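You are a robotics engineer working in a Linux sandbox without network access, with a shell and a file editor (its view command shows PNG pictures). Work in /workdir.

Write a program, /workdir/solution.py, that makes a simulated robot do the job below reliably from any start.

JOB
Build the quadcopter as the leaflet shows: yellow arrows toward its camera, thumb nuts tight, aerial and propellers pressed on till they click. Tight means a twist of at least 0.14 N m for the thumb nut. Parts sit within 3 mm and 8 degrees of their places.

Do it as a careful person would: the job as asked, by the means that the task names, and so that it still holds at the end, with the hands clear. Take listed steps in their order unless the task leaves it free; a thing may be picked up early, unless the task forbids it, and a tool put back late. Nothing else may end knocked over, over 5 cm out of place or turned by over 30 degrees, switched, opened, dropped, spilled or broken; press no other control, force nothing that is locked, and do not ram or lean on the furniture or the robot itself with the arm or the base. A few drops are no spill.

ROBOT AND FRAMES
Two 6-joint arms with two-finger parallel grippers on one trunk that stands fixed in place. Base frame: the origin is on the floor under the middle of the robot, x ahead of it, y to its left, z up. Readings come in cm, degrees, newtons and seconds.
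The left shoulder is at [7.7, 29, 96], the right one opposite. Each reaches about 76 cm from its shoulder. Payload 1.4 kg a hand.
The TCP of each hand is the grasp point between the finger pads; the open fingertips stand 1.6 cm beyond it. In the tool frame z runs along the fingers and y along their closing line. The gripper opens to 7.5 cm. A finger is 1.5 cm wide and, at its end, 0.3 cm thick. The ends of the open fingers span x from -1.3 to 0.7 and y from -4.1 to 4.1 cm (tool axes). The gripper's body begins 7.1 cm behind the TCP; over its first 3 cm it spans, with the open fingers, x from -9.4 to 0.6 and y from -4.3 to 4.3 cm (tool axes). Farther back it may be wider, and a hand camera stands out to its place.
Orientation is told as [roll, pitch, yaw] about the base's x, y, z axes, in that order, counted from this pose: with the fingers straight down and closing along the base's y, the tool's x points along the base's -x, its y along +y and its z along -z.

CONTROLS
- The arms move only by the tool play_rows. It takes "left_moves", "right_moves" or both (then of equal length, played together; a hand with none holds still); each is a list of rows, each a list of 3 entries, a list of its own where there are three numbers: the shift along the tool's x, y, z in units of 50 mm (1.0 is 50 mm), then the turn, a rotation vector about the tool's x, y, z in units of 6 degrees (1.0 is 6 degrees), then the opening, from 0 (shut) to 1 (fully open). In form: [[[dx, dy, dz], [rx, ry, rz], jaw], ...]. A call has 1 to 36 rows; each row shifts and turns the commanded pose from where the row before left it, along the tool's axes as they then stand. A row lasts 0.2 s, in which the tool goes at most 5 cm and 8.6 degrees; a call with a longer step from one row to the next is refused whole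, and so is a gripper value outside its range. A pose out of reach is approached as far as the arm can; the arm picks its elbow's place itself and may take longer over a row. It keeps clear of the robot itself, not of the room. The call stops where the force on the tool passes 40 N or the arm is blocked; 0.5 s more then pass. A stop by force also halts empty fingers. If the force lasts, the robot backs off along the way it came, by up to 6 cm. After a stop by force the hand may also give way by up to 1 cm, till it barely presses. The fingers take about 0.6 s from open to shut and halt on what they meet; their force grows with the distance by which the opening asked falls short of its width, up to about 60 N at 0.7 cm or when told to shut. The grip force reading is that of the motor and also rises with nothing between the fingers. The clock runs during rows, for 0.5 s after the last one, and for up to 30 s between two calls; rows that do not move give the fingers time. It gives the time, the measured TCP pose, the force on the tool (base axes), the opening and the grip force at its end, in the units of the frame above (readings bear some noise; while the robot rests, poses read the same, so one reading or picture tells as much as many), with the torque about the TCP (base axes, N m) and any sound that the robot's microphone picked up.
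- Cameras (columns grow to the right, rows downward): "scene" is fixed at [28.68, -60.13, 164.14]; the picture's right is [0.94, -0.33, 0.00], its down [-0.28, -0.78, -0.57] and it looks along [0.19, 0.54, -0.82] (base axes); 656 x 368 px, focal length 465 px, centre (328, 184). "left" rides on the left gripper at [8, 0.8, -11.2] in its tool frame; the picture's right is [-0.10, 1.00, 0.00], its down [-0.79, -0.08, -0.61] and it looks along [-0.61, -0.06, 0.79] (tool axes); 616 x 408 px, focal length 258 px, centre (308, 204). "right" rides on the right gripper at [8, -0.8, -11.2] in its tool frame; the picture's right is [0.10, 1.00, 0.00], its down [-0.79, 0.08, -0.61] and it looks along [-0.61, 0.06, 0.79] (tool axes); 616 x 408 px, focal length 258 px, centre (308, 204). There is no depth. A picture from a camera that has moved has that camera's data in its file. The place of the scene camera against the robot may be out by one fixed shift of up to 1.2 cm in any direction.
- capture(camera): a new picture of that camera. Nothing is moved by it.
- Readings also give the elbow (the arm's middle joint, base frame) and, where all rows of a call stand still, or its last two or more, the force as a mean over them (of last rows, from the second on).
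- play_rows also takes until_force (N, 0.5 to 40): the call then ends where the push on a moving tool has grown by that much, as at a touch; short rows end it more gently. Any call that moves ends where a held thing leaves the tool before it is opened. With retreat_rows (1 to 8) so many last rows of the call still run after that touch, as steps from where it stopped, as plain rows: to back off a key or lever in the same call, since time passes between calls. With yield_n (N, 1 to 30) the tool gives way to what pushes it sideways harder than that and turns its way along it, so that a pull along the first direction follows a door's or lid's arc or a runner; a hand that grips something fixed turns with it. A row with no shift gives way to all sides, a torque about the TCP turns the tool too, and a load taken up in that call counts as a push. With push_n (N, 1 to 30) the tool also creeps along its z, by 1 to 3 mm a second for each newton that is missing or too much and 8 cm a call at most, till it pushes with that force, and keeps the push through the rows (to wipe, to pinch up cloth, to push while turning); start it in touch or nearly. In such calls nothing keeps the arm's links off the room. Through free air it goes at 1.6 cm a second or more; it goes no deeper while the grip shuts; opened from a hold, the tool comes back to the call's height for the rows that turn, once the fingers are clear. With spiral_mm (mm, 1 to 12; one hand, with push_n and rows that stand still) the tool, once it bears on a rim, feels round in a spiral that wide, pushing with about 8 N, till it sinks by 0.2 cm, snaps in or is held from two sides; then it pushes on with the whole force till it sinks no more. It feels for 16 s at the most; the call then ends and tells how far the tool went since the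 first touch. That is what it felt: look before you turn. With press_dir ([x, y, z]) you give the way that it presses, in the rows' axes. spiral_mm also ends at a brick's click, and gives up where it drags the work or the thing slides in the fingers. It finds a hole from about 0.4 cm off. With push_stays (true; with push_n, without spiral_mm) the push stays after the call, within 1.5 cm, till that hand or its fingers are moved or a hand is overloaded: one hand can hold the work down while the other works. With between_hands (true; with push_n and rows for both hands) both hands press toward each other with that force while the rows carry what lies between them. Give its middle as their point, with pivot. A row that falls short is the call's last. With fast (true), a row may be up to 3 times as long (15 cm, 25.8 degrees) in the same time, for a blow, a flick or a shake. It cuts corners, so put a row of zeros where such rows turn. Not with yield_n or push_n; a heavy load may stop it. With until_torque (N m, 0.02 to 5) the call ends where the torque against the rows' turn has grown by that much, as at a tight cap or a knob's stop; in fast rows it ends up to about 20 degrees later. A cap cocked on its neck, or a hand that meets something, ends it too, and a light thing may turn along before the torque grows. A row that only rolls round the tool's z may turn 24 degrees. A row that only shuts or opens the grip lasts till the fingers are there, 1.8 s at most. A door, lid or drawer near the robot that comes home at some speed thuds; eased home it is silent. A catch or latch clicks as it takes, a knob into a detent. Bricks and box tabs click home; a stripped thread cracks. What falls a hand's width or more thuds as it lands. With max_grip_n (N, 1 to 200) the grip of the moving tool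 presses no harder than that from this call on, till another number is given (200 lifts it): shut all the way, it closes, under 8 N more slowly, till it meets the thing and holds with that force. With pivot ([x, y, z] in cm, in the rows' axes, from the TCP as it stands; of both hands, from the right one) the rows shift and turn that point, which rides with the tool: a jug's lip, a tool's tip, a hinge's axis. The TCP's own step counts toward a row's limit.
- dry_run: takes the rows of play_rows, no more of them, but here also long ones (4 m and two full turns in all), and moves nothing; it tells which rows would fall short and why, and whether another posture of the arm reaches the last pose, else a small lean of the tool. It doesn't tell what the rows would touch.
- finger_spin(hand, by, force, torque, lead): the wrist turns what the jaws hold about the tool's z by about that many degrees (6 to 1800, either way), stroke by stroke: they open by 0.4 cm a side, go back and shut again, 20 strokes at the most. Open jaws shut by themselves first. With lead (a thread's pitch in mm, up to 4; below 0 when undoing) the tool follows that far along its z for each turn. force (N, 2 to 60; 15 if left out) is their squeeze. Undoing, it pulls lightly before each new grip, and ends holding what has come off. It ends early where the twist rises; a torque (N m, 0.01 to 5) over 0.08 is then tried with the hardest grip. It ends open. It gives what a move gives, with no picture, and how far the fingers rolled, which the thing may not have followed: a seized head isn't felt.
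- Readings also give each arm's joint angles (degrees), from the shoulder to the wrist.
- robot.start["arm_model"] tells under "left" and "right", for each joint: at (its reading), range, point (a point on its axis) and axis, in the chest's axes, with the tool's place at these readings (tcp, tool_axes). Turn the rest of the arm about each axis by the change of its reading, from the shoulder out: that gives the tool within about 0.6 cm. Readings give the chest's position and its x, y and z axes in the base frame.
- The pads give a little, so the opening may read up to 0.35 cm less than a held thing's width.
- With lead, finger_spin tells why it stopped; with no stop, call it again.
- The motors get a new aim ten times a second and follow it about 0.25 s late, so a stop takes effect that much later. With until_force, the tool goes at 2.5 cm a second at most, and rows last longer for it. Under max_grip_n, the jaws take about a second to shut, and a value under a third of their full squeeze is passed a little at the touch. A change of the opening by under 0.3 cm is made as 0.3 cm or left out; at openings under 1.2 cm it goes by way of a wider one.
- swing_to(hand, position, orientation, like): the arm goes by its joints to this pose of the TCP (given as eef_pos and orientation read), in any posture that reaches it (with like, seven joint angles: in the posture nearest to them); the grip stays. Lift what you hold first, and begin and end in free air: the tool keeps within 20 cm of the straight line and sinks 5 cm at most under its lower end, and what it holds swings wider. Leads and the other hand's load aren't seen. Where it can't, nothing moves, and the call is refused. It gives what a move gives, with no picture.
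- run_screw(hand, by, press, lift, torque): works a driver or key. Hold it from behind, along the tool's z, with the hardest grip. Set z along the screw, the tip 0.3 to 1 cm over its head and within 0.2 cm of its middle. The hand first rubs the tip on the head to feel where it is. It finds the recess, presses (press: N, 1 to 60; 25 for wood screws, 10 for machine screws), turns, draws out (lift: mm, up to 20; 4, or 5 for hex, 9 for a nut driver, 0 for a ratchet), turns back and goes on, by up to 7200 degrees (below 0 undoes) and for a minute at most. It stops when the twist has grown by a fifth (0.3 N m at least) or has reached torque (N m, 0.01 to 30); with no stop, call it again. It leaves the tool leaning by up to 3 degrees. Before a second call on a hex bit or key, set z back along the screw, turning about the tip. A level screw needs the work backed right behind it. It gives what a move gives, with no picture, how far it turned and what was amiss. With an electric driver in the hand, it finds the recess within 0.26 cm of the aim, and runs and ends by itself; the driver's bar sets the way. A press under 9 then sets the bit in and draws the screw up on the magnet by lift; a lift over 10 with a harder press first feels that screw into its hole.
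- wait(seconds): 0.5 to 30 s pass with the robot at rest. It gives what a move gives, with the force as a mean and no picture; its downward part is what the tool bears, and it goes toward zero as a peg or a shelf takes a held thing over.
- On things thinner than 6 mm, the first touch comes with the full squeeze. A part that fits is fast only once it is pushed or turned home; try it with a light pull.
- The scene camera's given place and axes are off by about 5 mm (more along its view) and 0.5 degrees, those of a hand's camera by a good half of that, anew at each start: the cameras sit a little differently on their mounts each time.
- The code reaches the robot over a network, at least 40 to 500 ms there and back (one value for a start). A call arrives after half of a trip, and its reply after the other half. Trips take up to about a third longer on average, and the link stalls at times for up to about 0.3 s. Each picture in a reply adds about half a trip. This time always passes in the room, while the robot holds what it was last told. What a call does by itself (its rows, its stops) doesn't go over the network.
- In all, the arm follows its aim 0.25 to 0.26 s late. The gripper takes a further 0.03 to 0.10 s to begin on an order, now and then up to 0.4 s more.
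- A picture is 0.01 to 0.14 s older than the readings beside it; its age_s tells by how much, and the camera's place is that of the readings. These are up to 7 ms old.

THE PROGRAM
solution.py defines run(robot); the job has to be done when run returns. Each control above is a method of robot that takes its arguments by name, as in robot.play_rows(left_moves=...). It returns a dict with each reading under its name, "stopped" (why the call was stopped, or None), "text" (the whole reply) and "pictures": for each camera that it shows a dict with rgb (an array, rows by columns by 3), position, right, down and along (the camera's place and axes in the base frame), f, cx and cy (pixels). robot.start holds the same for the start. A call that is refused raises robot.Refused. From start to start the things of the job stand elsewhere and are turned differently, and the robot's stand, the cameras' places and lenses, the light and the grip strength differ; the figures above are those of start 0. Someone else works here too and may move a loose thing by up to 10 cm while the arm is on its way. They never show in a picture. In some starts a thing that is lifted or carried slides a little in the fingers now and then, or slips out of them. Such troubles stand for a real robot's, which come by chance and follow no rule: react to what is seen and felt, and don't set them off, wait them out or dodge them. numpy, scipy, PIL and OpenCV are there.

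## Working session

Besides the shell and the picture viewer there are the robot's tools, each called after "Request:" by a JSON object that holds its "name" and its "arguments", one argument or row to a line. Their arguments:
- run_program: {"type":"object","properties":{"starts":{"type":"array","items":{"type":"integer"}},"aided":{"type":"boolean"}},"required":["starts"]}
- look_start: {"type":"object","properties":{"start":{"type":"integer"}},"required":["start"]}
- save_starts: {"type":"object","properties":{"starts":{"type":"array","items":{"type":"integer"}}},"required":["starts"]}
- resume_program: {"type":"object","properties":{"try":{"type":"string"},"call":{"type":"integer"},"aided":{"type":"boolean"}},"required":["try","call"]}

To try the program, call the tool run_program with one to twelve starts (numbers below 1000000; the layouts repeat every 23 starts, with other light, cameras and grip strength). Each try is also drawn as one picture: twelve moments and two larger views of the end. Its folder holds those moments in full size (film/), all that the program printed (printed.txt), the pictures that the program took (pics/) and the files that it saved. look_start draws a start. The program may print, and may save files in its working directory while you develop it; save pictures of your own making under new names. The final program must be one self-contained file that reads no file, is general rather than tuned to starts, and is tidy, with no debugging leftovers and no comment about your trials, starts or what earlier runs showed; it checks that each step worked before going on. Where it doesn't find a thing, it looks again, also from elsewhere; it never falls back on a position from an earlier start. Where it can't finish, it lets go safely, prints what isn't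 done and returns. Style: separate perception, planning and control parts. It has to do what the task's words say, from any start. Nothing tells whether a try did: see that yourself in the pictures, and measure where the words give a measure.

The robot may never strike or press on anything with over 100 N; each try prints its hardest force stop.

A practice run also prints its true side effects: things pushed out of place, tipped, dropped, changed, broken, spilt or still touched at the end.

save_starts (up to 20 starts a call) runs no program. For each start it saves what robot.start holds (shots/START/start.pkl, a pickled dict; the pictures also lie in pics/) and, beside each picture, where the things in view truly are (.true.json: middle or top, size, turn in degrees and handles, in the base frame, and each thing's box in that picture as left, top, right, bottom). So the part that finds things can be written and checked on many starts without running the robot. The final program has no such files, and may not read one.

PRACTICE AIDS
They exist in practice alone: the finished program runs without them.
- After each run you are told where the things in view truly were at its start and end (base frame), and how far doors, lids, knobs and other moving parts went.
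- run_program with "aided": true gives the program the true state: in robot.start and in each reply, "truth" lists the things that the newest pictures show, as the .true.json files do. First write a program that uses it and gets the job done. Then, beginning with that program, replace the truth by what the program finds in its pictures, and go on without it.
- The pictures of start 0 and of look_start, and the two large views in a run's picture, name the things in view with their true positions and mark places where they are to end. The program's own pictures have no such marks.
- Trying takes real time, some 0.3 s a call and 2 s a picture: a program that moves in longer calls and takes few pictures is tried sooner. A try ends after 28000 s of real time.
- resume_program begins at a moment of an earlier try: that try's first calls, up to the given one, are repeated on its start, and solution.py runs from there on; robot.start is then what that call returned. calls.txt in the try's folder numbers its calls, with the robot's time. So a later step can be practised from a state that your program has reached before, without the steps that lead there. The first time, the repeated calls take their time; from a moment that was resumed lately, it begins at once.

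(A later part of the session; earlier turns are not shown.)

```bash
cd /workdir && sed -n 340,670p src/60_plan.py
```

```text
        """The way of leaving a part that has slid in the fingers: at its slot if that can still be done, else at a spot."""
        kind, slot = held.kind, leaving.slot
        if slot:
            spins = rad(np.arange(-180, 180, 7.5) if kind.is_round or kind in PROPELLERS else np.zeros(1))
            poses, widths = leaving.pose @ turn(Z, spins), np.full(len(spins), width)
            tools = poses @ inverse(held.pose)
            costs = self.fixed_relief(self.scene.loose).hand_cost(moved(tools, (slot.left_at + 0.15) * Z), widths, widths + 2 * Grips.LEAST_PLAY)
            costs += reach_cost(chain, tools, slot.entry + 0.5) + push_cost(chain, kind, poses, tools) + 2 * np.abs(spins)
            if costs.min() < (14 if kind is NUT else 8):
                return Leaving(poses[costs.argmin()], slot, None)
        return self.any_spot(chain, kind, inverse(held.pose), width, leaving.pose)

    def any_spot(self, chain, kind, grip, width, at):
        """A free and handy spot for a part that is now held so and at this pose; it is set as level as the hand allows."""
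        twins = kind.rests[0] @ grips_of(kind).twins
        up = twins[np.argmax(twins[:, 2, :3] @ at[2, :3]), 2, :3]
        relief = self.fixed_relief(self.scene.loose)
        crowded, found = Relief([*self.scene.holders, *self.scene.built, *self.scene.loose]), []
        for share in (1, 0.75, 0.5, 0.25, 0):
            lying = laid(kind.shape, tipped(at, -up, share))
            if (lying @ grip)[2, 2] > -0.3:
                continue
            steps = self._free_places(kind, lying, crowded)[:800]
            fall = max(MAT_TOP + 0.3 - apply(lying @ grip, finger_points(width + 1))[:, 2].min(), 0)
            poses, widths = moved(steps @ lying, fall * Z), np.full(len(steps), width)
            costs = relief.hand_cost(poses @ grip, widths, widths + 2 * Grips.PLAY) + reach_cost(chain, poses @ grip)
            costs += 0.15 * np.abs(steps[:, 0, 3] - 45) + 0.03 * norm(poses[:, :3, 3] - at[:3, 3], axis=1)
            costs += 5 * min(angle_between(up, lying[2, :3]), 1) + 4 * fall
            rest = settled(kind.shape, lying, kind.weight_at)
            found += [(costs[row], Leaving(poses[row], None, steps[row] @ rest)) for row in np.argsort(costs)[:1] if np.isfinite(costs[row])]
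        return min(found, key=lambda item: item[0])[1] if found else None

    def _fetching(self, kind, takings):
        """A move that brings a part to a handier spot, by whichever grip can take it up."""
        grips = grips_of(kind)
        for hand, grip in np.transpose(np.unravel_index(np.argsort(takings.costs, None)[:6], takings.costs.shape)):
            taking = takings.ways[hand, grip]
            leaving = taking and self.any_spot(self.scene.chains[hand], kind, grips.poses[grip], grips.widths[grip], taking.pose)
            if leaving:
                return Move(SIDES[hand], grips.poses[grip], grips.widths[grip], taking, leaving, takings.costs[hand, grip])
        return None

    def _ghosts(self, kind, steps):
        """The parts that will have been fitted when it is the turn of this kind."""
        before = itertools.takewhile(lambda slots: all(slot.kind is not kind for slot in slots), steps)
        return [Body(slot.kind.shape, slot.goal) for slots in before for slot in slots]

    def _shut_in(self, part, steps):
        """Whether a part will lie under those that are fitted before it, or be hard to get at past them."""
        ghosts = self._ghosts(part.kind, steps)
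        now, then = (self._takings([part], part.kind, self.fixed_relief(more), Relief([])).costs.min() for more in ([], ghosts))
        return then > now + 1.5 or Relief(ghosts).gaps(part.pose[None], part.shape.cloud, [2])[0, 0] < 0

    def _parking(self, part, steps, waiting):
        """A move that puts a part where it is out of the way of the drone and of the waiting moves."""
        kind, ghosts = part.kind, self._ghosts(part.kind, steps)
        slots = [slot for slots in steps for slot in slots if slot.kind is kind]
        keep_clear = [Body(slot.kind.shape, slot.goal) for slot in steps[0]]
        for move in waiting:
            for at in (move.taking.pose, move.leaving.pose):
                keep_clear += [Body(shape, at @ move.grip) for shape in (HAND, *FINGERS)] + [Body(move.taking.part.shape, at)]
        spots = Table(kind)
        self._add_spots([part], self._fittings(slots, ghosts), spots, ghosts, keep_clear)
        return self._cleared(self._best(kind, self._takings([part], kind, self.fixed_relief()), spots), steps, waiting)

    def _cleared(self, move, steps, waiting):
        """The move itself, or the one that takes away a loose part that is in its way."""
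        if move is None:
            return None
        part = move.taking.part
        poses = np.array([move.taking.pose, move.leaving.pose])
        widths, openings = np.full(2, move.width), np.array([move.taking.opening, move.width + 2 * Grips.LEAST_PLAY])
        for other in self.scene.loose:
            if other is not part and norm(poses[:, :3, 3] - other.middle, axis=1).min() < 28:
                relief = Relief([other])
                if np.isinf(relief.hand_cost(poses @ move.grip, widths, openings).sum() + relief.part_cost(part.kind, poses[1:])[0]):
                    waits = len(waiting) > 2 or any(other is earlier.taking.part for earlier in waiting)
                    return None if waits else self._parking(other, steps, waiting + [move])
        return move

    def _takings(self, parts, kind, fixed, loose=None):
        table, grips = Table(kind), grips_of(kind)
        for part in parts:
            found = grips.usable(grips.loosely(part.pose), part.pose, fixed)
            crowding = (loose or self.loose_relief(part)).hand_cost(found.tools, found.widths, found.openings)
            costs = found.costs + np.minimum(crowding, self.CLEARING_COST) + self.setbacks[kind][found.grips]
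            costs += fixed.sight_cost(found.tools) + part.failures * RANDOM.uniform(0, 2, len(costs))
            for hand, chain in enumerate(self.scene.chains):
                table.offer(hand, found.grips, costs + reach_cost(chain, found.tools),
                            lambda row: Taking(part, found.poses[row], found.openings[row]))
        return table

    def _fittings(self, slots, ghosts):
        kind = slots[0].kind
        table, grips, fixed, loose = Table(kind), grips_of(kind), self.fixed_relief(ghosts), self.loose_relief()
        spins = rad(np.arange(0, 360, 15.0) if kind.is_round or kind in PROPELLERS else np.zeros(1))
        for slot in slots:
            goal = moved(slot.goal, slot.left_at * Z)
            found = grips.usable(grips.at(goal @ turn(Z, spins), play=Grips.LEAST_PLAY), goal, fixed, spun=True)
            crowding = loose.hand_cost(found.tools, found.widths, found.openings)
            costs = found.costs + np.minimum(crowding, self.CLEARING_COST) + grips.fitting[found.grips]
            costs += repeat_cost(slot.tried, found.tools)
            if kind is NUT:
                costs += fixed.hand_cost(turn(Z, -FIRST_TWIST, goal[:3, 3]) @ found.tools, found.widths, found.openings)
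            for hand, chain in enumerate(self.scene.chains):
                effort = reach_cost(chain, found.tools, slot.entry + 1.2) + push_cost(chain, kind, found.poses, found.tools)
                table.offer(hand, found.grips, costs + effort, lambda row: Leaving(moved(found.poses[row], -slot.left_at * Z), slot, None))
        return table

    def _add_spots(self, parts, goals, spots, ghosts, keep_clear=()):
        """Offers to the table of spots those from which further moves lead these parts to the goals."""
        scene, kind, layers = self.scene, parts[0].kind, []
        relief = self.fixed_relief([*ghosts, *scene.loose])
        crowded = Relief([*scene.holders, *scene.built, *scene.loose, *ghosts, *keep_clear])
        for rest in kind.rests[:kind.rests_on_mat]:
            steps = self._free_places(kind, rest, crowded)[:80 if kind.is_round else 300]
            if len(steps):
                taking = self._spot_table(kind, True, rest, steps, relief)
                alike = kind not in PROPELLERS or rest[2, 2] < 0.9
                layers.append((rest, steps, taking[0], *(taking if alike else self._spot_table(kind, False, rest, steps, relief))))
        for rest, steps, taking, leaving, poses in layers * 4:
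            onward = (taking + np.minimum(goals.costs, spots.costs)).min((1, 2)) + self.MOVE_COST + 1.5 * (rest[2, 2] < 0.9)
            carried = cdist(steps[:, :2, 3], [part.middle[:2] for part in parts]).min(1)
            totals = leaving + (onward + 0.025 * carried)[:, None, None]
            for hand, (best, costs) in enumerate(zip(totals.argmin(0), totals.min(0))):
                spots.offer(hand, np.arange(len(best)), costs, lambda row: Leaving(poses(best[row], hand, row), None, steps[best[row]] @ rest))

    def _free_places(self, kind, rest, relief):
        """Random shifts and turns that bring a part from its rest to where it lies free on the mat."""
        places = apply(self.scene.mat.pose, RANDOM.uniform([-16, -40, 0], [12, 40, 0], (3000, 3)))
        steps = shift(*places.T[:2]) @ turn(Z, RANDOM.uniform(-np.pi, np.pi, len(places)))
        corners = apply(steps @ rest, kind.shape.corners[::4])
        steps = steps[beyond_mat(self.scene.mat, corners.reshape(-1, 3)).reshape(len(steps), -1).max(1) < -1]
        return steps[relief.gaps(moved(steps @ rest, -MAT_TOP / 2 * Z), thinned(kind.shape.cloud, 0.8), [2])[0] > 0]

    def _spot_table(self, kind, taking, rest, steps, relief):
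        """The cost for each spot, hand and grip, and a function that gives the pose of the part gripped so."""
        grips, middle = grips_of(kind), shift(*self.scene.mat.pose[:2, 3])
        at = middle @ rest
        found = grips.usable(grips.at(at @ grips.twins) if taking else grips.lapsing(at), at, Relief([self.scene.mat]))
        steps = steps @ inverse(middle)
        tools = steps[:, None] @ found.tools
        reach = np.array([reach_cost(chain, tools.reshape(-1, 4, 4)).reshape(tools.shape[:2]) for chain in self.scene.chains])
        spots, rows = np.nonzero(np.isfinite(reach).any(0))
        room = relief.hand_cost(tools[spots, rows], found.widths[rows], found.openings[rows]) + found.costs[rows]
        room += relief.sight_cost(tools[spots, rows]) if taking else 0
        table = np.full((len(steps), len(SIDES), len(grips.poses)), np.inf)
        chosen = np.zeros(table.shape, int)
        for hand, costs in enumerate(room + reach[:, spots, rows]):
            order = np.argsort(-costs)
            cells = spots[order], hand, found.grips[rows[order]]
            table[cells], chosen[cells] = costs[order], rows[order]
        return table, lambda spot, hand, grip: steps[spot] @ found.poses[chosen[spot, hand, grip]]

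    def stirring(self, slot):
        """The hand and the pose with which the shut fingertips best bear on the middle of a seated nut's top."""
        tools = tool_pose(apply(slot.goal, NUT_TALL * Z), rad(np.arange(0, 360, 10)), rad(np.arange(15, 56, 5))[:, None])
        tools = tools.reshape(-1, 4, 4) @ shift(*-FINGER_EDGE)
        relief, shut = self.fixed_relief(self.scene.loose, slot.part), np.zeros(len(tools))
        costs = sum(relief.hand_cost(moved(tools, [0.6 * a, 0.6 * b, 0]), shut, shut) for a, b in CORNERS) / 4 + 2 * tools[:, 2, 2]
        return self._handiest(slot, tools, [costs + strain_cost(chain, tools) + 2 / np.maximum(chain.room(tools), 0.2) for chain in self.scene.chains])

    def stroke(self, slot):
        """The hand that can best give a seated nut a clockwise stroke, and its poses on the way."""
        leans, axis = rad(np.arange(-20, 61, 5)), slot.goal[:3, 3]
        tips = np.c_[0.35 * np.sin(leans), 0 * leans, 0.35 + 0.55 * np.abs(np.sin(leans))]
        tools = shift(*axis) @ turn(Z, rad(np.arange(0, 360, 7.5))) @ (tool_pose(tips, 0, leans) @ shift(z=-1.55))[:, None]
        tools, sweep = tools.reshape(-1, 4, 4), turn(Z, -np.linspace(0, STROKE, 5), axis)
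        relief, widths = self.fixed_relief(self.scene.loose, slot.part), np.full(len(tools), 2 * NUT.shape.high[0])
        costs = np.mean([relief.hand_cost(step @ tools, widths, widths + 2 * Grips.LEAST_PLAY) for step in sweep], 0) + 2 * tools[:, 2, 2]
        side, tool = self._handiest(slot, tools, [costs + twist_cost(chain, tools, axis, STROKE) for chain in self.scene.chains])
        return side, sweep @ tool

    def _handiest(self, slot, tools, costs):
        """The cheapest hand and pose for work on a slot; the pose is noted as tried."""
        costs = np.array(costs) + [reach_cost(chain, tools) + repeat_cost(slot.tried, tools) * slot.tightenings for chain in self.scene.chains]
        hand, row = np.unravel_index(costs.argmin(), costs.shape)
        slot.tried.append(tools[row])
        return SIDES[hand], tools[row]

    @staticmethod
    def _best(kind, takings, leavings):
        totals, grips = takings.costs + leavings.costs, grips_of(kind)
        best = hand, grip = np.unravel_index(totals.argmin(), totals.shape)
        if np.isfinite(totals[best]):
            return Move(SIDES[hand], grips.poses[grip], grips.widths[grip], takings.ways[best], leavings.ways[best], totals[best])
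        return None


# ================================================================================= planning: routes

# Balls round the hand and the wrist: x, y, z and radius in the tool's axes.
HAND_BALLS = np.array([(0, 0, 0, 1.9), (-1, 2.5, -1, 2.7), (-1, -2.5, -1, 2.7), (-3, 0, -4.5, 5.2), (-4.4, 0, -8, 6),
                       (-4.4, 0, -13, 4), (-4.4, 0, -17, 5), (8.6, 0, -12, 2.7), (3.5, 0, -12.5, 2.2)])
FOREARM_RADIUS, ARMS_APART = 4.5, 4.0
# Left hand's stations for the survey: x, y, z, and bearing, lean and spin in degrees.
SURVEY = [(60, 40, 92, -30, 30, 45), (54, 48, 88, -30, 15, 45), (48, 48, 88, 0, 0, 90), (36, 48, 88, -30, 30, 0),
          (42, 32, 88, 30, 15, -45), (60, 32, 92, 30, 30, 0), (54, 24, 92, 0, 15, 0), (42, 24, 88, 0, -10, 0),
          (36, 0, 92, 0, 15, 0), (48, 0, 92, -30, 15, 90), (54, 8, 92, -30, 15, 90), (60, 24, 92, -30, 15, 90)]


def survey_stations(relief, scatter):
    """Pairs of poses; the right hand goes round the mirrored stations half a round later, which keeps the hands apart."""
    left = np.array(SURVEY, float)
    stations = np.vstack([left, np.roll(left * [1, -1, 1, -1, 1, -1], len(left) // 2, axis=0)])
    stations += scatter * RANDOM.uniform([-3, -3, 0, -8, -5, -15], [0, 3, 0, 8, 5, 15], stations.shape)
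    tools = tool_pose(stations[:, :3], *rad(stations[:, 3:].T))
    tools[:, 2, 3] += np.clip(3 - relief.gaps(tools, np.vstack([FINGERTIPS, HAND_BULK]), [2], FULL_OPENING)[0], 0, 6)
    return zip(*np.split(tools, 2))


def approach(tool, height):
    """The pose so high over this one from which the fingers come in aslant, the more so the more they lean."""
    return moved(tool, height * Z - 1.4 * tool[:3, 2] * [1, 1, 0])


def lead_in(part, grasp):
    """From how far beside a grasp the fingers slide in: those that shut along a propeller's blades come from its dome."""
    return 0.6 * part.pose[:3, 2] * [1, 1, 0] * (part.kind in PROPELLERS and abs(grasp[0, 1]) > 0.8)


def home_pose(chain):
    return tool_pose((44, 40 * chain.sign, 96), 0, rad(15))


def aside_pose(chain):
    return tool_pose((30, 48 * chain.sign, 100), 0, rad(15))


def paced(route, speed=1.0):
    """Thins a dense route out to one pose a row, easing in and out."""
    shifts = norm(np.diff(route[:, :3, 3], axis=0), axis=1) / 4.0
    turns = norm(rotvec(inverse(route[:-1]) @ route[1:]), axis=1) / rad(8)
    effort = np.r_[0, np.cumsum(np.maximum(shifts, turns))] / speed
    count = math.ceil(effort[-1] + 1.9)
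    rates = np.minimum(np.minimum(np.arange(1, count + 1) * 0.35, (np.arange(count, 0, -1) - 0.6) * 0.35), 1)
    return route[np.minimum(np.searchsorted(effort, np.cumsum(rates) / rates.sum() * effort[-1]), len(route) - 1)]


def route_between(chain, start, goal, relief, load):
    """Rows of poses from start to goal: straight up, over the relief by even turns of the joints, straight down.

    The load holds the points of what is carried, in the tool's axes.
    """
    points = np.vstack([FINGERTIPS, SHANKS, HAND_BULK, np.c_[load, np.zeros(len(load))]])
    for level in np.arange(min(start[2, 3], goal[2, 3]), MAT_TOP + 30, 1.5):
        ends = np.array([moved(at, max(level - at[2, 3], 0) * Z) for at in (start, goal)])
        swing = chain.true_tool(np.linspace(*chain.joints_for(chain.reachable(ends)), 120))
        away = np.minimum(*(norm(swing[:, :3, 3] - at[:3, 3], axis=1) + 5 * angle_between(swing[:, :3, 0], at[:3, 0]) for at in ends))
        gaps = np.minimum(*(relief.gaps(swing, points, [2], width)[0] for width in (0, FULL_OPENING)))
        if np.all(gaps > np.minimum(1 + 0.5 * away, 3)):
            break
    rise, descent = chain.reachable(blend(start, ends[0], 40)), chain.reachable(blend(ends[1], goal, 40))
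    return paced(np.concatenate([[start], rise, swing[1:-1], descent]))


def arm_balls(chain, tools):
    """Balls round the forearm and the hand for each of these poses."""
    points = apply(chain.placement(), chain.forward(chain.joints_for(tools))[1])
    forearm = points[:, 2:3] + np.linspace(0, 1, 5)[:, None] * (points[:, 3:4] - points[:, 2:3])
    return np.concatenate([apply(tools, HAND_BALLS[:, :3]), forearm], 1), np.r_[HAND_BALLS[:, 3], [FOREARM_RADIUS] * 5]


def arm_gaps(chain, tools, other_chain, other_tools):
    """The gap between the two arms for each pair of their poses."""
    (a, radii), (b, other_radii) = arm_balls(chain, tools), arm_balls(other_chain, other_tools)
    distances = cdist(a.reshape(-1, 3), b.reshape(-1, 3)).reshape(*a.shape[:2], *b.shape[:2])
    return (distances - radii[:, None, None] - other_radii).min((1, 3))


def staggered(chains, routes):
    """The two routes with one of them delayed as little as keeps the arms apart, or None if nothing does."""
    gaps = arm_gaps(chains[0], routes[0], chains[1], routes[1])
    clear = ndimage.minimum_filter(gaps, 3, mode="nearest") >= min(ARMS_APART, gaps[0, 0] - 0.7, gaps[-1, -1] - 0.7)
    lengths = np.array(gaps.shape)
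    delays = [np.array([max(-k, 0), max(k, 0)]) for k in range(-lengths[1] - 1, lengths[0] + 2)]
    for delay in sorted(delays, key=lambda delay: ((lengths + delay).max(), delay.sum())):
        rows = np.clip(np.arange((lengths + delay).max())[:, None] - delay, 0, lengths - 1)
        if clear[rows[:, 0], rows[:, 1]].all():
            return [route[own] for route, own in zip(routes, rows.T)]
    return None


def viewpoints(chain, point, distances, slopes, relief):
    """Random free poses from which a hand's camera sees a point within these distances and slopes, and its lines of sight."""
    count = 5000
    bearings = heading(point - chain.foot) + RANDOM.uniform(-1.3, 1.3, count)
    lenses = tool_pose((0, 0, 0), bearings, RANDOM.uniform(-0.2, 0.9, count), RANDOM.uniform(-1.5, 1.5, count)) @ chain.mount
    sights = (lenses[:, :3, :3] @ unit(RANDOM.uniform([-0.75, -0.5, 1], [0.75, -0.22, 1], (count, 3)))[..., None])[..., 0]
    lenses[:, :3, 3] = point - RANDOM.uniform(*distances, (count, 1)) * sights
    tools = lenses @ inverse(chain.mount)
    rows = np.flatnonzero((chain.room(tools) > 2) & (-sights[:, 2] > slopes[0]) & (-sights[:, 2] < slopes[1]))
    rows = rows[relief.gaps(tools[rows], np.vstack([FINGERTIPS, HAND_BULK]), [2], FULL_OPENING)[0] > 3]
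    return tools[rows], point - lenses[rows, :3, 3]


def watch_pose(chain, present, point, other_chain, other_tools, other_width, relief, built, margin):
    """A pose from which an idle hand's camera sees a point well, and from the side of the other hand's view."""
    tools, sights = viewpoints(chain, point, (15, 30), (0.2, 0.8), relief)
    rows = arm_gaps(chain, tools, other_chain, other_tools).min(1) > ARMS_APART + margin
    if not rows.any():
        return None
    tools, sights = tools[rows], sights[rows]
    sideways = unit(np.cross(point - (other_tools[0] @ other_chain.mount)[:3, 3], Z))
    merits = np.abs(unit(sights) @ sideways) + 0.3 * unit(sights)[:, 2] - norm(sights, axis=1) / 25 - norm(tools[:, :3, 3] - present[:3, 3], axis=1) / 150
    marks = np.array([(0.7 * a, 0.7 * b, z) for a, b in CORNERS for z in (0, 1)] + [(0, 0, 0.2)] * 4)
    eyes, towards = np.repeat(point - sights, len(marks), 0), (sights[:, None] + marks).reshape(-1, 3)
    hidden = np.zeros(len(eyes), bool)
    fingers = [Body(shape, other_tools[0] @ shift(y=side * other_width / 2)) for shape, side in zip(FINGERS, (1, -1))]
    for body in [Body(HAND, other_tools[0]), *fingers, *built]:
        hidden |= body.shape.cast(apply(inverse(body.pose), eyes), unit(towards) @ body.pose[:3, :3])[0] < norm(towards, axis=1) - 0.9
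    return tools[np.argmax(merits - 2 * hidden.reshape(len(tools), -1).mean(1))]


def round_of(chains, point, count, relief):
    """So many pairs of poses from which the hands see a point from sides as different as can be."""
    choices, seen, pairs = [viewpoints(chain, point, (22, 34), (0.45, 1), relief) for chain in chains], [], []
    for _ in range(count):
        pair = [aside_pose(chain) for chain in chains]
        for own in np.argsort([norm(chain.foot - point) for chain in chains]):
            tools, sights = choices[own]
            rows = np.flatnonzero(arm_gaps(chains[own], tools, chains[1 - own], pair[1 - own][None])[:, 0] > ARMS_APART + 5)
            if len(rows):
                novelty = cdist(unit(sights[rows]), seen).min(1) if seen else 0
                best = rows[np.argmax(novelty - norm(sights[rows], axis=1) / 40)]
                pair[own] = tools[best]
                seen.append(unit(sights[best]))
        pairs.append(pair)
    return pairs
```

```bash
cd /workdir && cat src/20_parts.py && cat src/55_scene.py
```

```text
# =========================================================================================== parts

# Each material's colour relative to the mat's: hue and its spread, range of saturation, range of lightness.
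COLOURS = {"mat": (0, 0, (0, 0), (0.55, 1.25)), "white": (27, 10, (0.09, 0.16), (0.55, 1.8)),
           "dark": (5, 20, (0.04, 0.11), (0, 0.7)), "red": (0, 5, (0.6, 2), (0.08, 0.85)),
           "orange": (20, 5, (0.7, 1.6), (0.2, 1.25)), "yellow": (52, 9, (0.4, 1.2), (0.2, 1.5)),
           "green": (143, 12, (0.25, 0.9), (0.08, 0.8)), "blue": (223, 8, (0.4, 1.2), (0.12, 1.1)),
           "wood": (33, 4, (0.28, 0.48), (0.6, 1.4))}
MATERIALS = [*COLOURS, "mixed"]
MAT, WHITE, DARK, YELLOW, WOOD, MIXED = map(MATERIALS.index, ("mat", "white", "dark", "yellow", "wood", "mixed"))
MAT_TOP, TABLE_TOP = 75.0, 74.4
CORNERS = [(1, 1), (1, -1), (-1, -1), (-1, 1)]

PLATE_TOP, POST_PITCH, POST_TOP = 1.6, 3.0, 4.6
ARM_THICK, BOARD_THICK, SPACER_TALL, NUT_TALL = 1.0, 0.3, 2.2, 1.2
THREAD_PITCH, THREAD_RUN = 0.08, 0.45
MOTOR_OUT, BELL_TOP, SHAFT_SEAT, SHAFT_TOP = 8.82, 2.38, 2.88, 3.7
SOCKET_BACK, SOCKET_SEAT, SOCKET_TOP = 1.2, 1.9, 2.9
BLADE_PITCH = {"green propeller": -0.31, "white propeller": 0.31}


def hole(height, at=(0, 0), material="dark"):
    """The mouth of a bore, as a spot on the face that it opens in."""
    return rod(0.3, (height - 0.01, height + 0.01), material, at=at, sides=10)


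def board_solids(material):
    outline = [(a * x, b * y) for a, b in CORNERS for x, y in ((4.11, 3.82), (3.82, 4.11))]
    holes = [hole(BOARD_THICK, (a * POST_PITCH, b * POST_PITCH), "mixed") for a, b in CORNERS]
    return [prism(outline, (0, BOARD_THICK), material)] + holes


def arrow(tail, tip, half_width, height):
    return prism([(tail, -half_width), (tail, half_width), (tip, 0)], (height - 0.01, height + 0.01), "yellow")


def mat_solids():
    """The mat on its wooden board. Origin: the middle of its top."""
    return [box((-19, 19), (-44, 44), (-0.6, -0.05), "wood"), box((-18.47, 18.47), (-43.48, 43.48), (-0.05, 0), "mat")]


def tray_holders():
    """The holders that are fixed on the mat, as shapes and their places on it."""
    pin = Shape([rod(0.72, (0, 0.5), "white", sides=12), rod(0.2, (0.5, 1.4), "mixed", sides=6)])
    rest = Shape([box((-1.5, 1.5), (-0.6, 0.6), (0, PLATE_TOP), "white")])
    rail = Shape([box((-3.5, 3.5), (-0.4, 0.4), (0, 0.8), "white")])
    cup = Shape([rod(1.3, (0, 1.5), "white", sides=16), hole(1.5)])
    holders = [(cup, shift(10, 21.5))]
    for k in range(4):
        holders += [(rest, shift(7.5 - 7 * k, 40)), (pin, shift(2 - 5.5 * k, 21.5))]
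        holders += [(pin, shift(1.5 - 5.5 * k, y)) for y in (-23.5, -36)]
    return holders + [(rail, shift(11.5, y + side)) for y in (-23.5, -36) for side in (-1.8, 1.8)]


def base_solids():
    """Origin: the middle of the plate's top; x points to the camera."""
    solids = [box((-4.1, 4.1), (-4.1, 4.1), (-0.2, 0), "dark"), box((-3.9, 4.5), (-2.27, 2.27), (-1.6, -0.2), "mixed"),
              box((4.48, 6.31), (-0.95, 0.95), (0.15, 1.97), "yellow"),
              rod(0.6, (6.31, 7.16), "dark", sides=12).placed(shift(z=1.15) @ turn(Y, np.pi / 2))]
    for a, b in CORNERS:
        post = (a * POST_PITCH, b * POST_PITCH)
        solids += [rod(0.24, (0, 3.2), "dark", at=post, sides=8),
                   lathe([(0.24, 3.2), (0.24, POST_TOP - 0.1), (0.17, POST_TOP)], "mixed", at=post, sides=8),
                   lathe([(0.19, 0), (0.19, 0.65), (0.1, 0.9)], "mixed", at=(a * 1.55, b * 1.55), sides=8)]
    return solids


def arm_solids(colour):
    """Origin: the lower mouth of the hole for the post; x points to the motor."""
    motor = (MOTOR_OUT, 0)
    return [box((-2.92, 1.12), (-0.81, 0.81), (0, ARM_THICK), colour), box((1.12, MOTOR_OUT), (-0.78, 0.78), (0, 0.85), colour),
            box((2.2, 7.5), (-0.34, 0.34), (0.85, 1.1), "mixed"), box((4.43, 5.21), (-0.81, 0.81), (-0.05, 1.13), "dark"),
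            rod(1.59, (0, 0.78), colour, at=motor), rod(1.36, (0.78, BELL_TOP), "mixed", at=motor),
            rod(0.25, (BELL_TOP, SHAFT_TOP), "mixed", at=motor, sides=8),
            lathe([(0.7, -1.6), (0.85, 0)], "dark", at=motor, sides=12),
            hole(ARM_THICK, material="mixed"), hole(ARM_THICK, (-2.06, 0), "mixed")]


def power_board_solids():
    """Origin: the middle of the underside; x points along the arrow."""
    capacitors = [rod(0.45, (BOARD_THICK, 1.71), "dark", "white", at=(-3.07, y), sides=12) for y in (-0.7, 0.7)]
    heat_sink = box((-1.68, 1.68), (-1.61, 1.61), (BOARD_THICK, 1.49), "mixed")
    return board_solids("green") + capacitors + [heat_sink, arrow(2.65, 3.92, 0.78, BOARD_THICK)]


def deck_solids():
    """Origin: the middle of the underside; x points along the arrow."""
    block = Solid([(a * (2.5 - inset), b * (1.5 - inset), z) for a, b in CORNERS
                   for inset, z in ((0, BOARD_THICK), (0, 1.54), (0.2, 1.74))], "dark")
    socket = rod(0.76, (1.74, SOCKET_TOP), "mixed", "white", at=(-SOCKET_BACK, 0), sides=16)
    return board_solids("dark") + [block, socket, hole(SOCKET_TOP, (-SOCKET_BACK, 0)), arrow(0.78, 2.29, 1.07, 1.74)]


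def ring_solids(radius, height, material):
    """Origin: the middle of the underside."""
    return [rod(radius, (0, height), material), hole(0), hole(height)]


def aerial_solids():
    """Origin: the tip of the pin; z points to the head."""
    return [lathe([(0.15, 0), (0.27, 0.2), (0.27, 1.08)], "mixed", sides=8), rod(0.62, (1.08, 1.8), "dark", sides=12),
            rod(0.3, (1.8, 5.29), "dark", sides=8), lathe([(1.9, 5.29), (1.9, 6.37), (1.52, 6.78)], "white")]


def propeller_solids(colour, pitch):
    """Origin: the mouth of the bore; x runs along the blades."""
    a = np.arange(14) * 2 * np.pi / 14
    rim = np.c_[3.2 * np.cos(a), 0.85 * np.sin(a), 0 * a]
    blade = Solid(np.vstack([rim, [(1.6 * u, 0, 0.11 * v) for u, v in CORNERS]]), colour)
    blade = blade.placed(shift(3.13, 0, 0.54) @ turn(X, pitch))
    hub = lathe([(0.785, 0), (0.785, 1.25), (0.65, 1.78), (0.38, 2.06)], colour, sides=12)
    return [hub, hole(0), blade, blade.placed(turn(Z, np.pi))]


# Cuts through a finger in the tool's axes, with the jaws shut: z, least x, inner y, outer y.
FINGER_SECTIONS = [(1.55, -0.55, 0, 0.22), (-0.9, -2.4, 0, 0.6), (-5.2, -6.6, 0.35, 2.33), (-6.9, -8, 0.45, 2.3)]


def finger_solids(side):
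    rings = [[(x, side * y, z) for x in (least, 0.6) for y in (inner, outer)] for z, least, inner, outer in FINGER_SECTIONS]
    return [Solid(a + b, "dark") for a, b in zip(rings, rings[1:])]


FINGERS = [Shape(finger_solids(side)) for side in (1, -1)]
PALM = Shape([box((-9.4, 0.6), (-4.3, 4.3), (-9, -7.1), "dark"), box((-8.5, 0.6), (-3.9, 3.9), (-7.1, -6), "dark"),
              rod(3, (-15, -9), "dark", at=(-4.4, 0), sides=8)])


def laid(shape, at):
    """This pose, shifted so that the shape's middle is over the origin and its lowest point at the mat's height."""
    return moved(at, [*-apply(at, shape.middle)[:2], MAT_TOP - apply(at, shape.corners)[:, 2].min()])


def settled(shape, at, weight_at):
    """The pose into which a shape tips when it is let go on the mat at this one."""
    planes, down = ConvexHull(shape.corners).equations, -at[2, :3]
    for _ in range(8):
        down = planes[np.argmax(planes[:, :3] @ down / -(planes[:, :3] @ weight_at + planes[:, 3])), :3]
    return laid(shape, tipped(at, down))


class Kind:
    """One sort of part: its shape, its telling colour, and the ways in which it may lie.

    Its symmetries are the turns that leave it as it is; round parts may also spin about their z.
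    A part that clicks home is first tried with a push of so many newtons.
    """

    def __init__(self, name, solids, colour, count, downs, weight_at=None, symmetries=(), is_round=False, rests_on_mat=1, push=0):
        self.name, self.shape, self.colour, self.count = name, Shape(solids), MATERIALS.index(colour), count
        self.weight_at = self.shape.middle if weight_at is None else np.array(weight_at, float)
        self.rests = [settled(self.shape, tipped(np.eye(4), down), self.weight_at) for down in downs]
        self.symmetries, self.is_round = np.array([np.eye(4), *symmetries]), is_round
        self.rests_on_mat, self.push = rests_on_mat, push

    def gap(self, a, b):
        """How far apart the middles of two poses are, and the least turn between them in degrees."""
        twins = a @ self.symmetries
        turns = angle_between(twins[:, :3, 2], b[:3, 2]) if self.is_round else norm(rotvec(inverse(twins) @ b), axis=1)
        return norm(apply(a, self.shape.middle) - apply(b, self.shape.middle)), np.degrees(turns.min())

    def rolled(self, at):
        """The other ways in which a long part may lie on the mat along the same line."""
        poses = [settled(self.shape, at @ turn(X, angle), self.weight_at) for angle in rad([] if self.is_round else [90, 180, 270])]
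        return [moved(other, (apply(at, self.weight_at) - apply(other, self.weight_at)) * [1, 1, 0]) for other in poses]

    def alike(self, a, b, distance, degrees):
        if norm(a[:3, 3] - b[:3, 3]) > distance + 2 * self.shape.radius:
            return False
        apart, turned = self.gap(a, b)
        return apart < distance and turned < degrees


def ring_kind(name, radius, height, colour):
    flip = turn(X, np.pi, (0, 0, height / 2))
    return Kind(name, ring_solids(radius, height, colour), colour, 4, [-Z, X], symmetries=[flip], is_round=True)


MAT_SHAPE, HOLDERS = Shape(mat_solids(), spacing=1.0), tray_holders()
BASE = Kind("base plate", base_solids(), "dark", 1, [-Z])
ORANGE_ARM, BLUE_ARM = (Kind(colour + " motor arm", arm_solids(colour), colour, 2, [-Z, Y, -Y, Z], (6.3, 0, 0.8), rests_on_mat=3)
                        for colour in ("orange", "blue"))
POWER_BOARD = Kind("power board", power_board_solids(), "green", 1, [-Z, Z], (0, 0, 0.4))
DECK = Kind("controller deck", deck_solids(), "dark", 1, [-Z, Z], (0, 0, 0.5))
SPACER = ring_kind("spacer", 0.635, SPACER_TALL, "red")
NUT = ring_kind("thumb nut", 1.05, NUT_TALL, "yellow")
AERIAL = Kind("aerial", aerial_solids(), "dark", 1, [X, Z], (0, 0, 4.8), is_round=True, push=15)
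GREEN_PROPELLER, WHITE_PROPELLER = PROPELLERS = [
    Kind(name, propeller_solids(name.split()[0], pitch), name.split()[0], 2, [-Z, Y], (0, 0, 0.7), [turn(Z, np.pi)],
         rests_on_mat=2, push=23) for name, pitch in BLADE_PITCH.items()]
LOOSE_KINDS = [POWER_BOARD, ORANGE_ARM, BLUE_ARM, DECK, GREEN_PROPELLER, NUT, SPACER, AERIAL, WHITE_PROPELLER]
for _kind in (ORANGE_ARM, BLUE_ARM):
    _kind.rests.append(shift(-ORANGE_ARM.shape.middle[0], 0, MAT_TOP + PLATE_TOP))


class Slot:
    """A part's place in the drone, in the axes of the part that bears it, and how far it slides on to get there.

    It is fast once its part has clicked home or has been turned tight. It keeps the tool's poses with which it was tried.
    """

    def __init__(self, name, kind, host, at, entry):
        self.name, self.kind, self.host, self.pose, self.entry = name, kind, host, at, entry
        self.part, self.fast, self.tightenings, self.tried = None, False, 0, []

    @property
    def left_at(self):
        """How high over its seat the part is let go."""
        return THREAD_RUN if self.kind is NUT else 0

    @property
    def done(self):
        return self.part is not None and (self.fast or not (self.kind is NUT or self.kind.push))

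    @property
    def goal(self):
        return (self.host.part.pose if self.host.part else self.host.goal) @ self.pose

    def holds(self, at):
        """Whether a part at this pose sits in the slot; a nut may still have to be turned down."""
        miss = inverse(self.goal) @ at
        if self.kind.is_round or self.kind.push:
            miss = min(miss @ self.kind.symmetries, key=lambda twin: -twin[2, 2])
            turned = angle_between(miss[:3, 2], Z)
        else:
            turned = norm(rotvec(miss))
        return norm(miss[:2, 3]) < 0.25 and -0.25 < miss[2, 3] < (self.entry if self.kind is NUT else 0.25) and turned < rad(6)


class Seat:
    """A slot with the spin that its part is given; it follows what the pictures show of the part that bears it."""

    def __init__(self, slot, spin):
        self.slot, self.spin = slot, spin

    @property
    def pose(self):
        return self.slot.goal @ self.spin

    def raised(self, height):
        return self.pose @ shift(z=height)

    def height_of(self, at):
        return at[2, 3] - self.pose[2, 3]


def leaflet_steps(base):
    """The slots of each step of the leaflet, in its order, for the base plate that the pictures show."""
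    plate = Slot(BASE.name, BASE, None, None, 0)
    plate.part = base
    corners = ["front left", "front right", "rear right", "rear left"]
    posts = [shift(a * POST_PITCH, b * POST_PITCH) @ turn(Z, math.atan2(b, a)) for a, b in CORNERS]
    levels = np.cumsum([0.1, ARM_THICK, BOARD_THICK, SPACER_TALL, BOARD_THICK])

    def on_posts(kinds, level):
        return [Slot(f"{corner} {kind.name}", kind, plate, post @ shift(z=level), POST_TOP - level)
                for corner, kind, post in zip(corners, kinds, posts)]

    def board(kind, level):
        return Slot(kind.name, kind, plate, shift(z=level), POST_TOP - level)

    arms, deck = on_posts([ORANGE_ARM] * 2 + [BLUE_ARM] * 2, levels[0]), board(DECK, levels[3])
    aerial = Slot(AERIAL.name, AERIAL, deck, shift(-SOCKET_BACK, 0, SOCKET_SEAT), SOCKET_TOP - SOCKET_SEAT)
    propellers = [Slot(f"{corner} {kind.name}", kind, arm, shift(MOTOR_OUT, 0, SHAFT_SEAT), SHAFT_TOP - SHAFT_SEAT)
                  for corner, kind, arm in zip(corners, PROPELLERS * 2, arms)]
    return [arms, [board(POWER_BOARD, levels[1])], on_posts([SPACER] * 4, levels[2]), [deck],
            on_posts([NUT] * 4, levels[4]), [aerial], propellers]


class Scene:
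    """What the pictures have shown: the mat and its holders, the drone so far, and the loose and carried parts."""
    FAINT, DOUBTFUL, CONVINCING = 0.06, 0.09, 0.22

    def __init__(self, views, chains):
        self.chains = list(chains.values())
        calibrate_on_features(views, chains)
        self.mat, self.holders, self.built, self.loose, self.carried = find_mat(views), [], [], [], []
        self.bare = grid(np.arange(-16, 17.0), np.arange(-41, 42.0), [0]).reshape(-1, 3)
        self.mat_colours = {}
        self.balance(views)
        Fit(views, self.bodies, Unknowns({self.mat: self.mat.belief(1.5, 2)}, [], [])).run(30, 24, 14, 8)
        self.calibrate(views, 8, 4)
        self.holders = [Body(shape, self.mat.pose @ at) for shape, at in HOLDERS]
        evidence = self.evidence(views)
        self.built = find(BASE, 1, evidence, views, self.bodies, lifts=[0])
        evidence.explain(*self.built)
        self.find_missing(evidence, views)
        self.calibrate(views, 4, 3)
        for base in self.built:
            base.pose = shift(*base.pose[:3, 3]) @ turn(Z, heading(base.pose[:3, 0]))

    @property
    def bodies(self):
        return [self.mat, *self.holders, *self.built, *self.loose, *self.carried]

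    def missing(self, kind):
        return kind.count - sum(body.kind is kind for body in self.bodies)

    def balance(self, views):
        """Sets the white balance of views; one that shows too little of the mat gets that of its camera's last."""
        for view in views:
            if take_mat_colour(view, apply(self.mat.pose, self.bare)):
                self.mat_colours[view.side] = view.mat_colour
            view.mat_colour = self.mat_colours.get(view.side, view.mat_colour)

    def calibrate(self, views, *reaches):
        """Fits the arms' calibration and all bodies at once, with the mat level at its height."""
        level = shift(*self.mat.pose[:2, 3], MAT_TOP) @ turn(Z, heading(self.mat.pose[:3, 0]))
        beliefs = {body: body.belief(0.5, 10) for body in self.bodies}
        beliefs[self.mat] = level, np.diag(np.array([3, 3, 0.005, 1e-4, 1e-4, 0.1]) ** -2)
        Fit(views, self.bodies, Unknowns(beliefs, [view.stance for view in views], self.chains)).run(*reaches)

    def evidence(self, views):
        """What the views show on and round the mat, besides the bodies that are known."""
        corners = apply(self.mat.pose, self.mat.shape.corners)
        evidence = Evidence(views, (*corners.min(0)[:2] - [4, 8], MAT_TOP - 0.2), (*corners.max(0)[:2] + 8, MAT_TOP + 4.6))
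        evidence.explain(*self.bodies[1:])
        return evidence

    def find_missing(self, evidence, views, *ways_of_lying):
        """Adds the missing parts that the views show: first those that stand out, then fainter ones."""
        for evidence.least in (0.2, 0.1):
            for kind in filter(self.missing, LOOSE_KINDS):
                for part in find(kind, self.missing(kind), evidence, views, self.bodies, *ways_of_lying):
                    self.loose.append(part)
                    evidence.explain(part)

    def review(self, views):
        """Fits the loose parts that these views show well, and forgets those that they don't bear out."""
        for part in list(self.loose):
            best = views_of(part, views, self.bodies, 4, 1 / 60)
            if len(best) > 1 and self.refit(part, best, 0.3) < self.DOUBTFUL:
                self.loose.remove(part)

    def search(self, views):
        """Looks for the missing parts as they may lie on and round the mat."""
        self.review(views)
        self.find_missing(self.evidence(views), views)

    def search_near(self, views, place):
        """Looks for the missing parts round a place, where they may also lie aslant or on the drone."""
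        self.review(views)
        top = max(apply(body.pose, body.shape.high)[2] for body in self.built) if norm(place - self.built[0].middle) < 25 else MAT_TOP + 1.6
        evidence = Evidence(views, (*place[:2] - 18, MAT_TOP - 0.2), (*place[:2] + 18, top + 4))
        evidence.explain(*self.bodies[1:])
        tilts = [np.eye(4), *(turn(axis, rad(22)) for axis in (X, -X, Y, -Y))]
        self.find_missing(evidence, views, np.arange(-0.5, min(top - MAT_TOP, 7.2), 0.45), tilts)

    def best_fit(self, part, poses, views, shift_spread, turn_spread):
        """Fits a part from each of these poses and keeps the fit that agrees best; tells how well that is."""
        fits = []
        for part.pose in poses:
            Fit(views, self.bodies, Unknowns({part: part.belief(shift_spread, turn_spread)}, [], [])).run(round(6 + 25 * np.max(shift_spread)), 7, 4)
            fits.append((agreement(part, views, self.bodies), part.pose))
        score, part.pose = max(fits, key=lambda fit: fit[0])
        return score

    def refit(self, part, views, spread):
        """Fits a lying part, which is taken to have rolled or gone far only if that agrees clearly better; tells how well it agrees."""
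        before, spin = part.pose, 40 * spread / part.shape.radius
        score = self.best_fit(part, [before], views, (0.55 * spread, 0.55 * spread, 0.15), (3, 3, spin))
        others = part.kind.rolled(before) if score < self.CONVINCING or part.kind in PROPELLERS else []
        if score < self.CONVINCING:
            others += [moved(before, 1.5 * spread * np.array([a, b, 0])) for a, b in [(0, 0), *CORNERS]]
        if others:
            near, rival = part.pose, self.best_fit(part, others, views, (spread, spread, 0.1), (3, 3, spin))
            if rival > 1.25 * score + 0.03:
                return rival
            part.pose = near
        return score

    def relocate(self, views):
        """Follows the mat with all that lies on it, and the drone, if the views show that they have been pushed."""
        for bodies, marks in (([self.mat, *self.holders, *self.loose], 1 + len(self.holders)), (self.built, 5)):
            whole, marked = Group(bodies), Group(bodies[:marks])
            before = whole.pose
            Fit(views, self.bodies, Unknowns({marked: marked.belief((1.5, 1.5, 0.2), (2, 2, 5))}, [], [])).run(22, 14, 8, 4)
            found, marked.pose = marked.pose, before
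            if norm((found - before)[:3, 3]) > 0.4 or norm(rotvec(inverse(before) @ found)) > rad(2):
                whole.pose = found

    def measure(self, beliefs, views, *reaches):
        """Fits parts together with the stances of the arms, by the drone as it stands; tells how well each agrees."""
        stances = [stance for view in views for stance in view.stances.values()]
        Fit(views, self.bodies, Unknowns(beliefs, stances, []), self.built).run(*reaches)
        return [agreement(part, views, self.bodies) for part in beliefs]

    def find_in_hand(self, part, views):
        """Tries whether a carried part has slid or swung far between the pads; tells if the views clearly show that."""
        before, to_beat, pads = part.pose, max(agreement(part, views, self.bodies), 0.12) + 0.07, np.array([0, 0, 0.9])
        slides = [shift(x, 0, z) for x, z in ((0, 0), (0.6, 0), (-0.6, 0), (0, 0.6))]
        swings = turn(Y, rad([10, -10, 20, -20, 35, -35, 55, -55, 80, -80]), pads)
        spins = [] if part.kind.is_round else turn(part.pose[:3, 2], rad([12, -12, 30, -30]), pads)
        if self.best_fit(part, np.array([*slides, *swings, *spins]) @ before, views, (0.3, 0.06, 0.3), (3, 8, 3)) < to_beat:
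            part.pose = before
        return part.pose is not before
```

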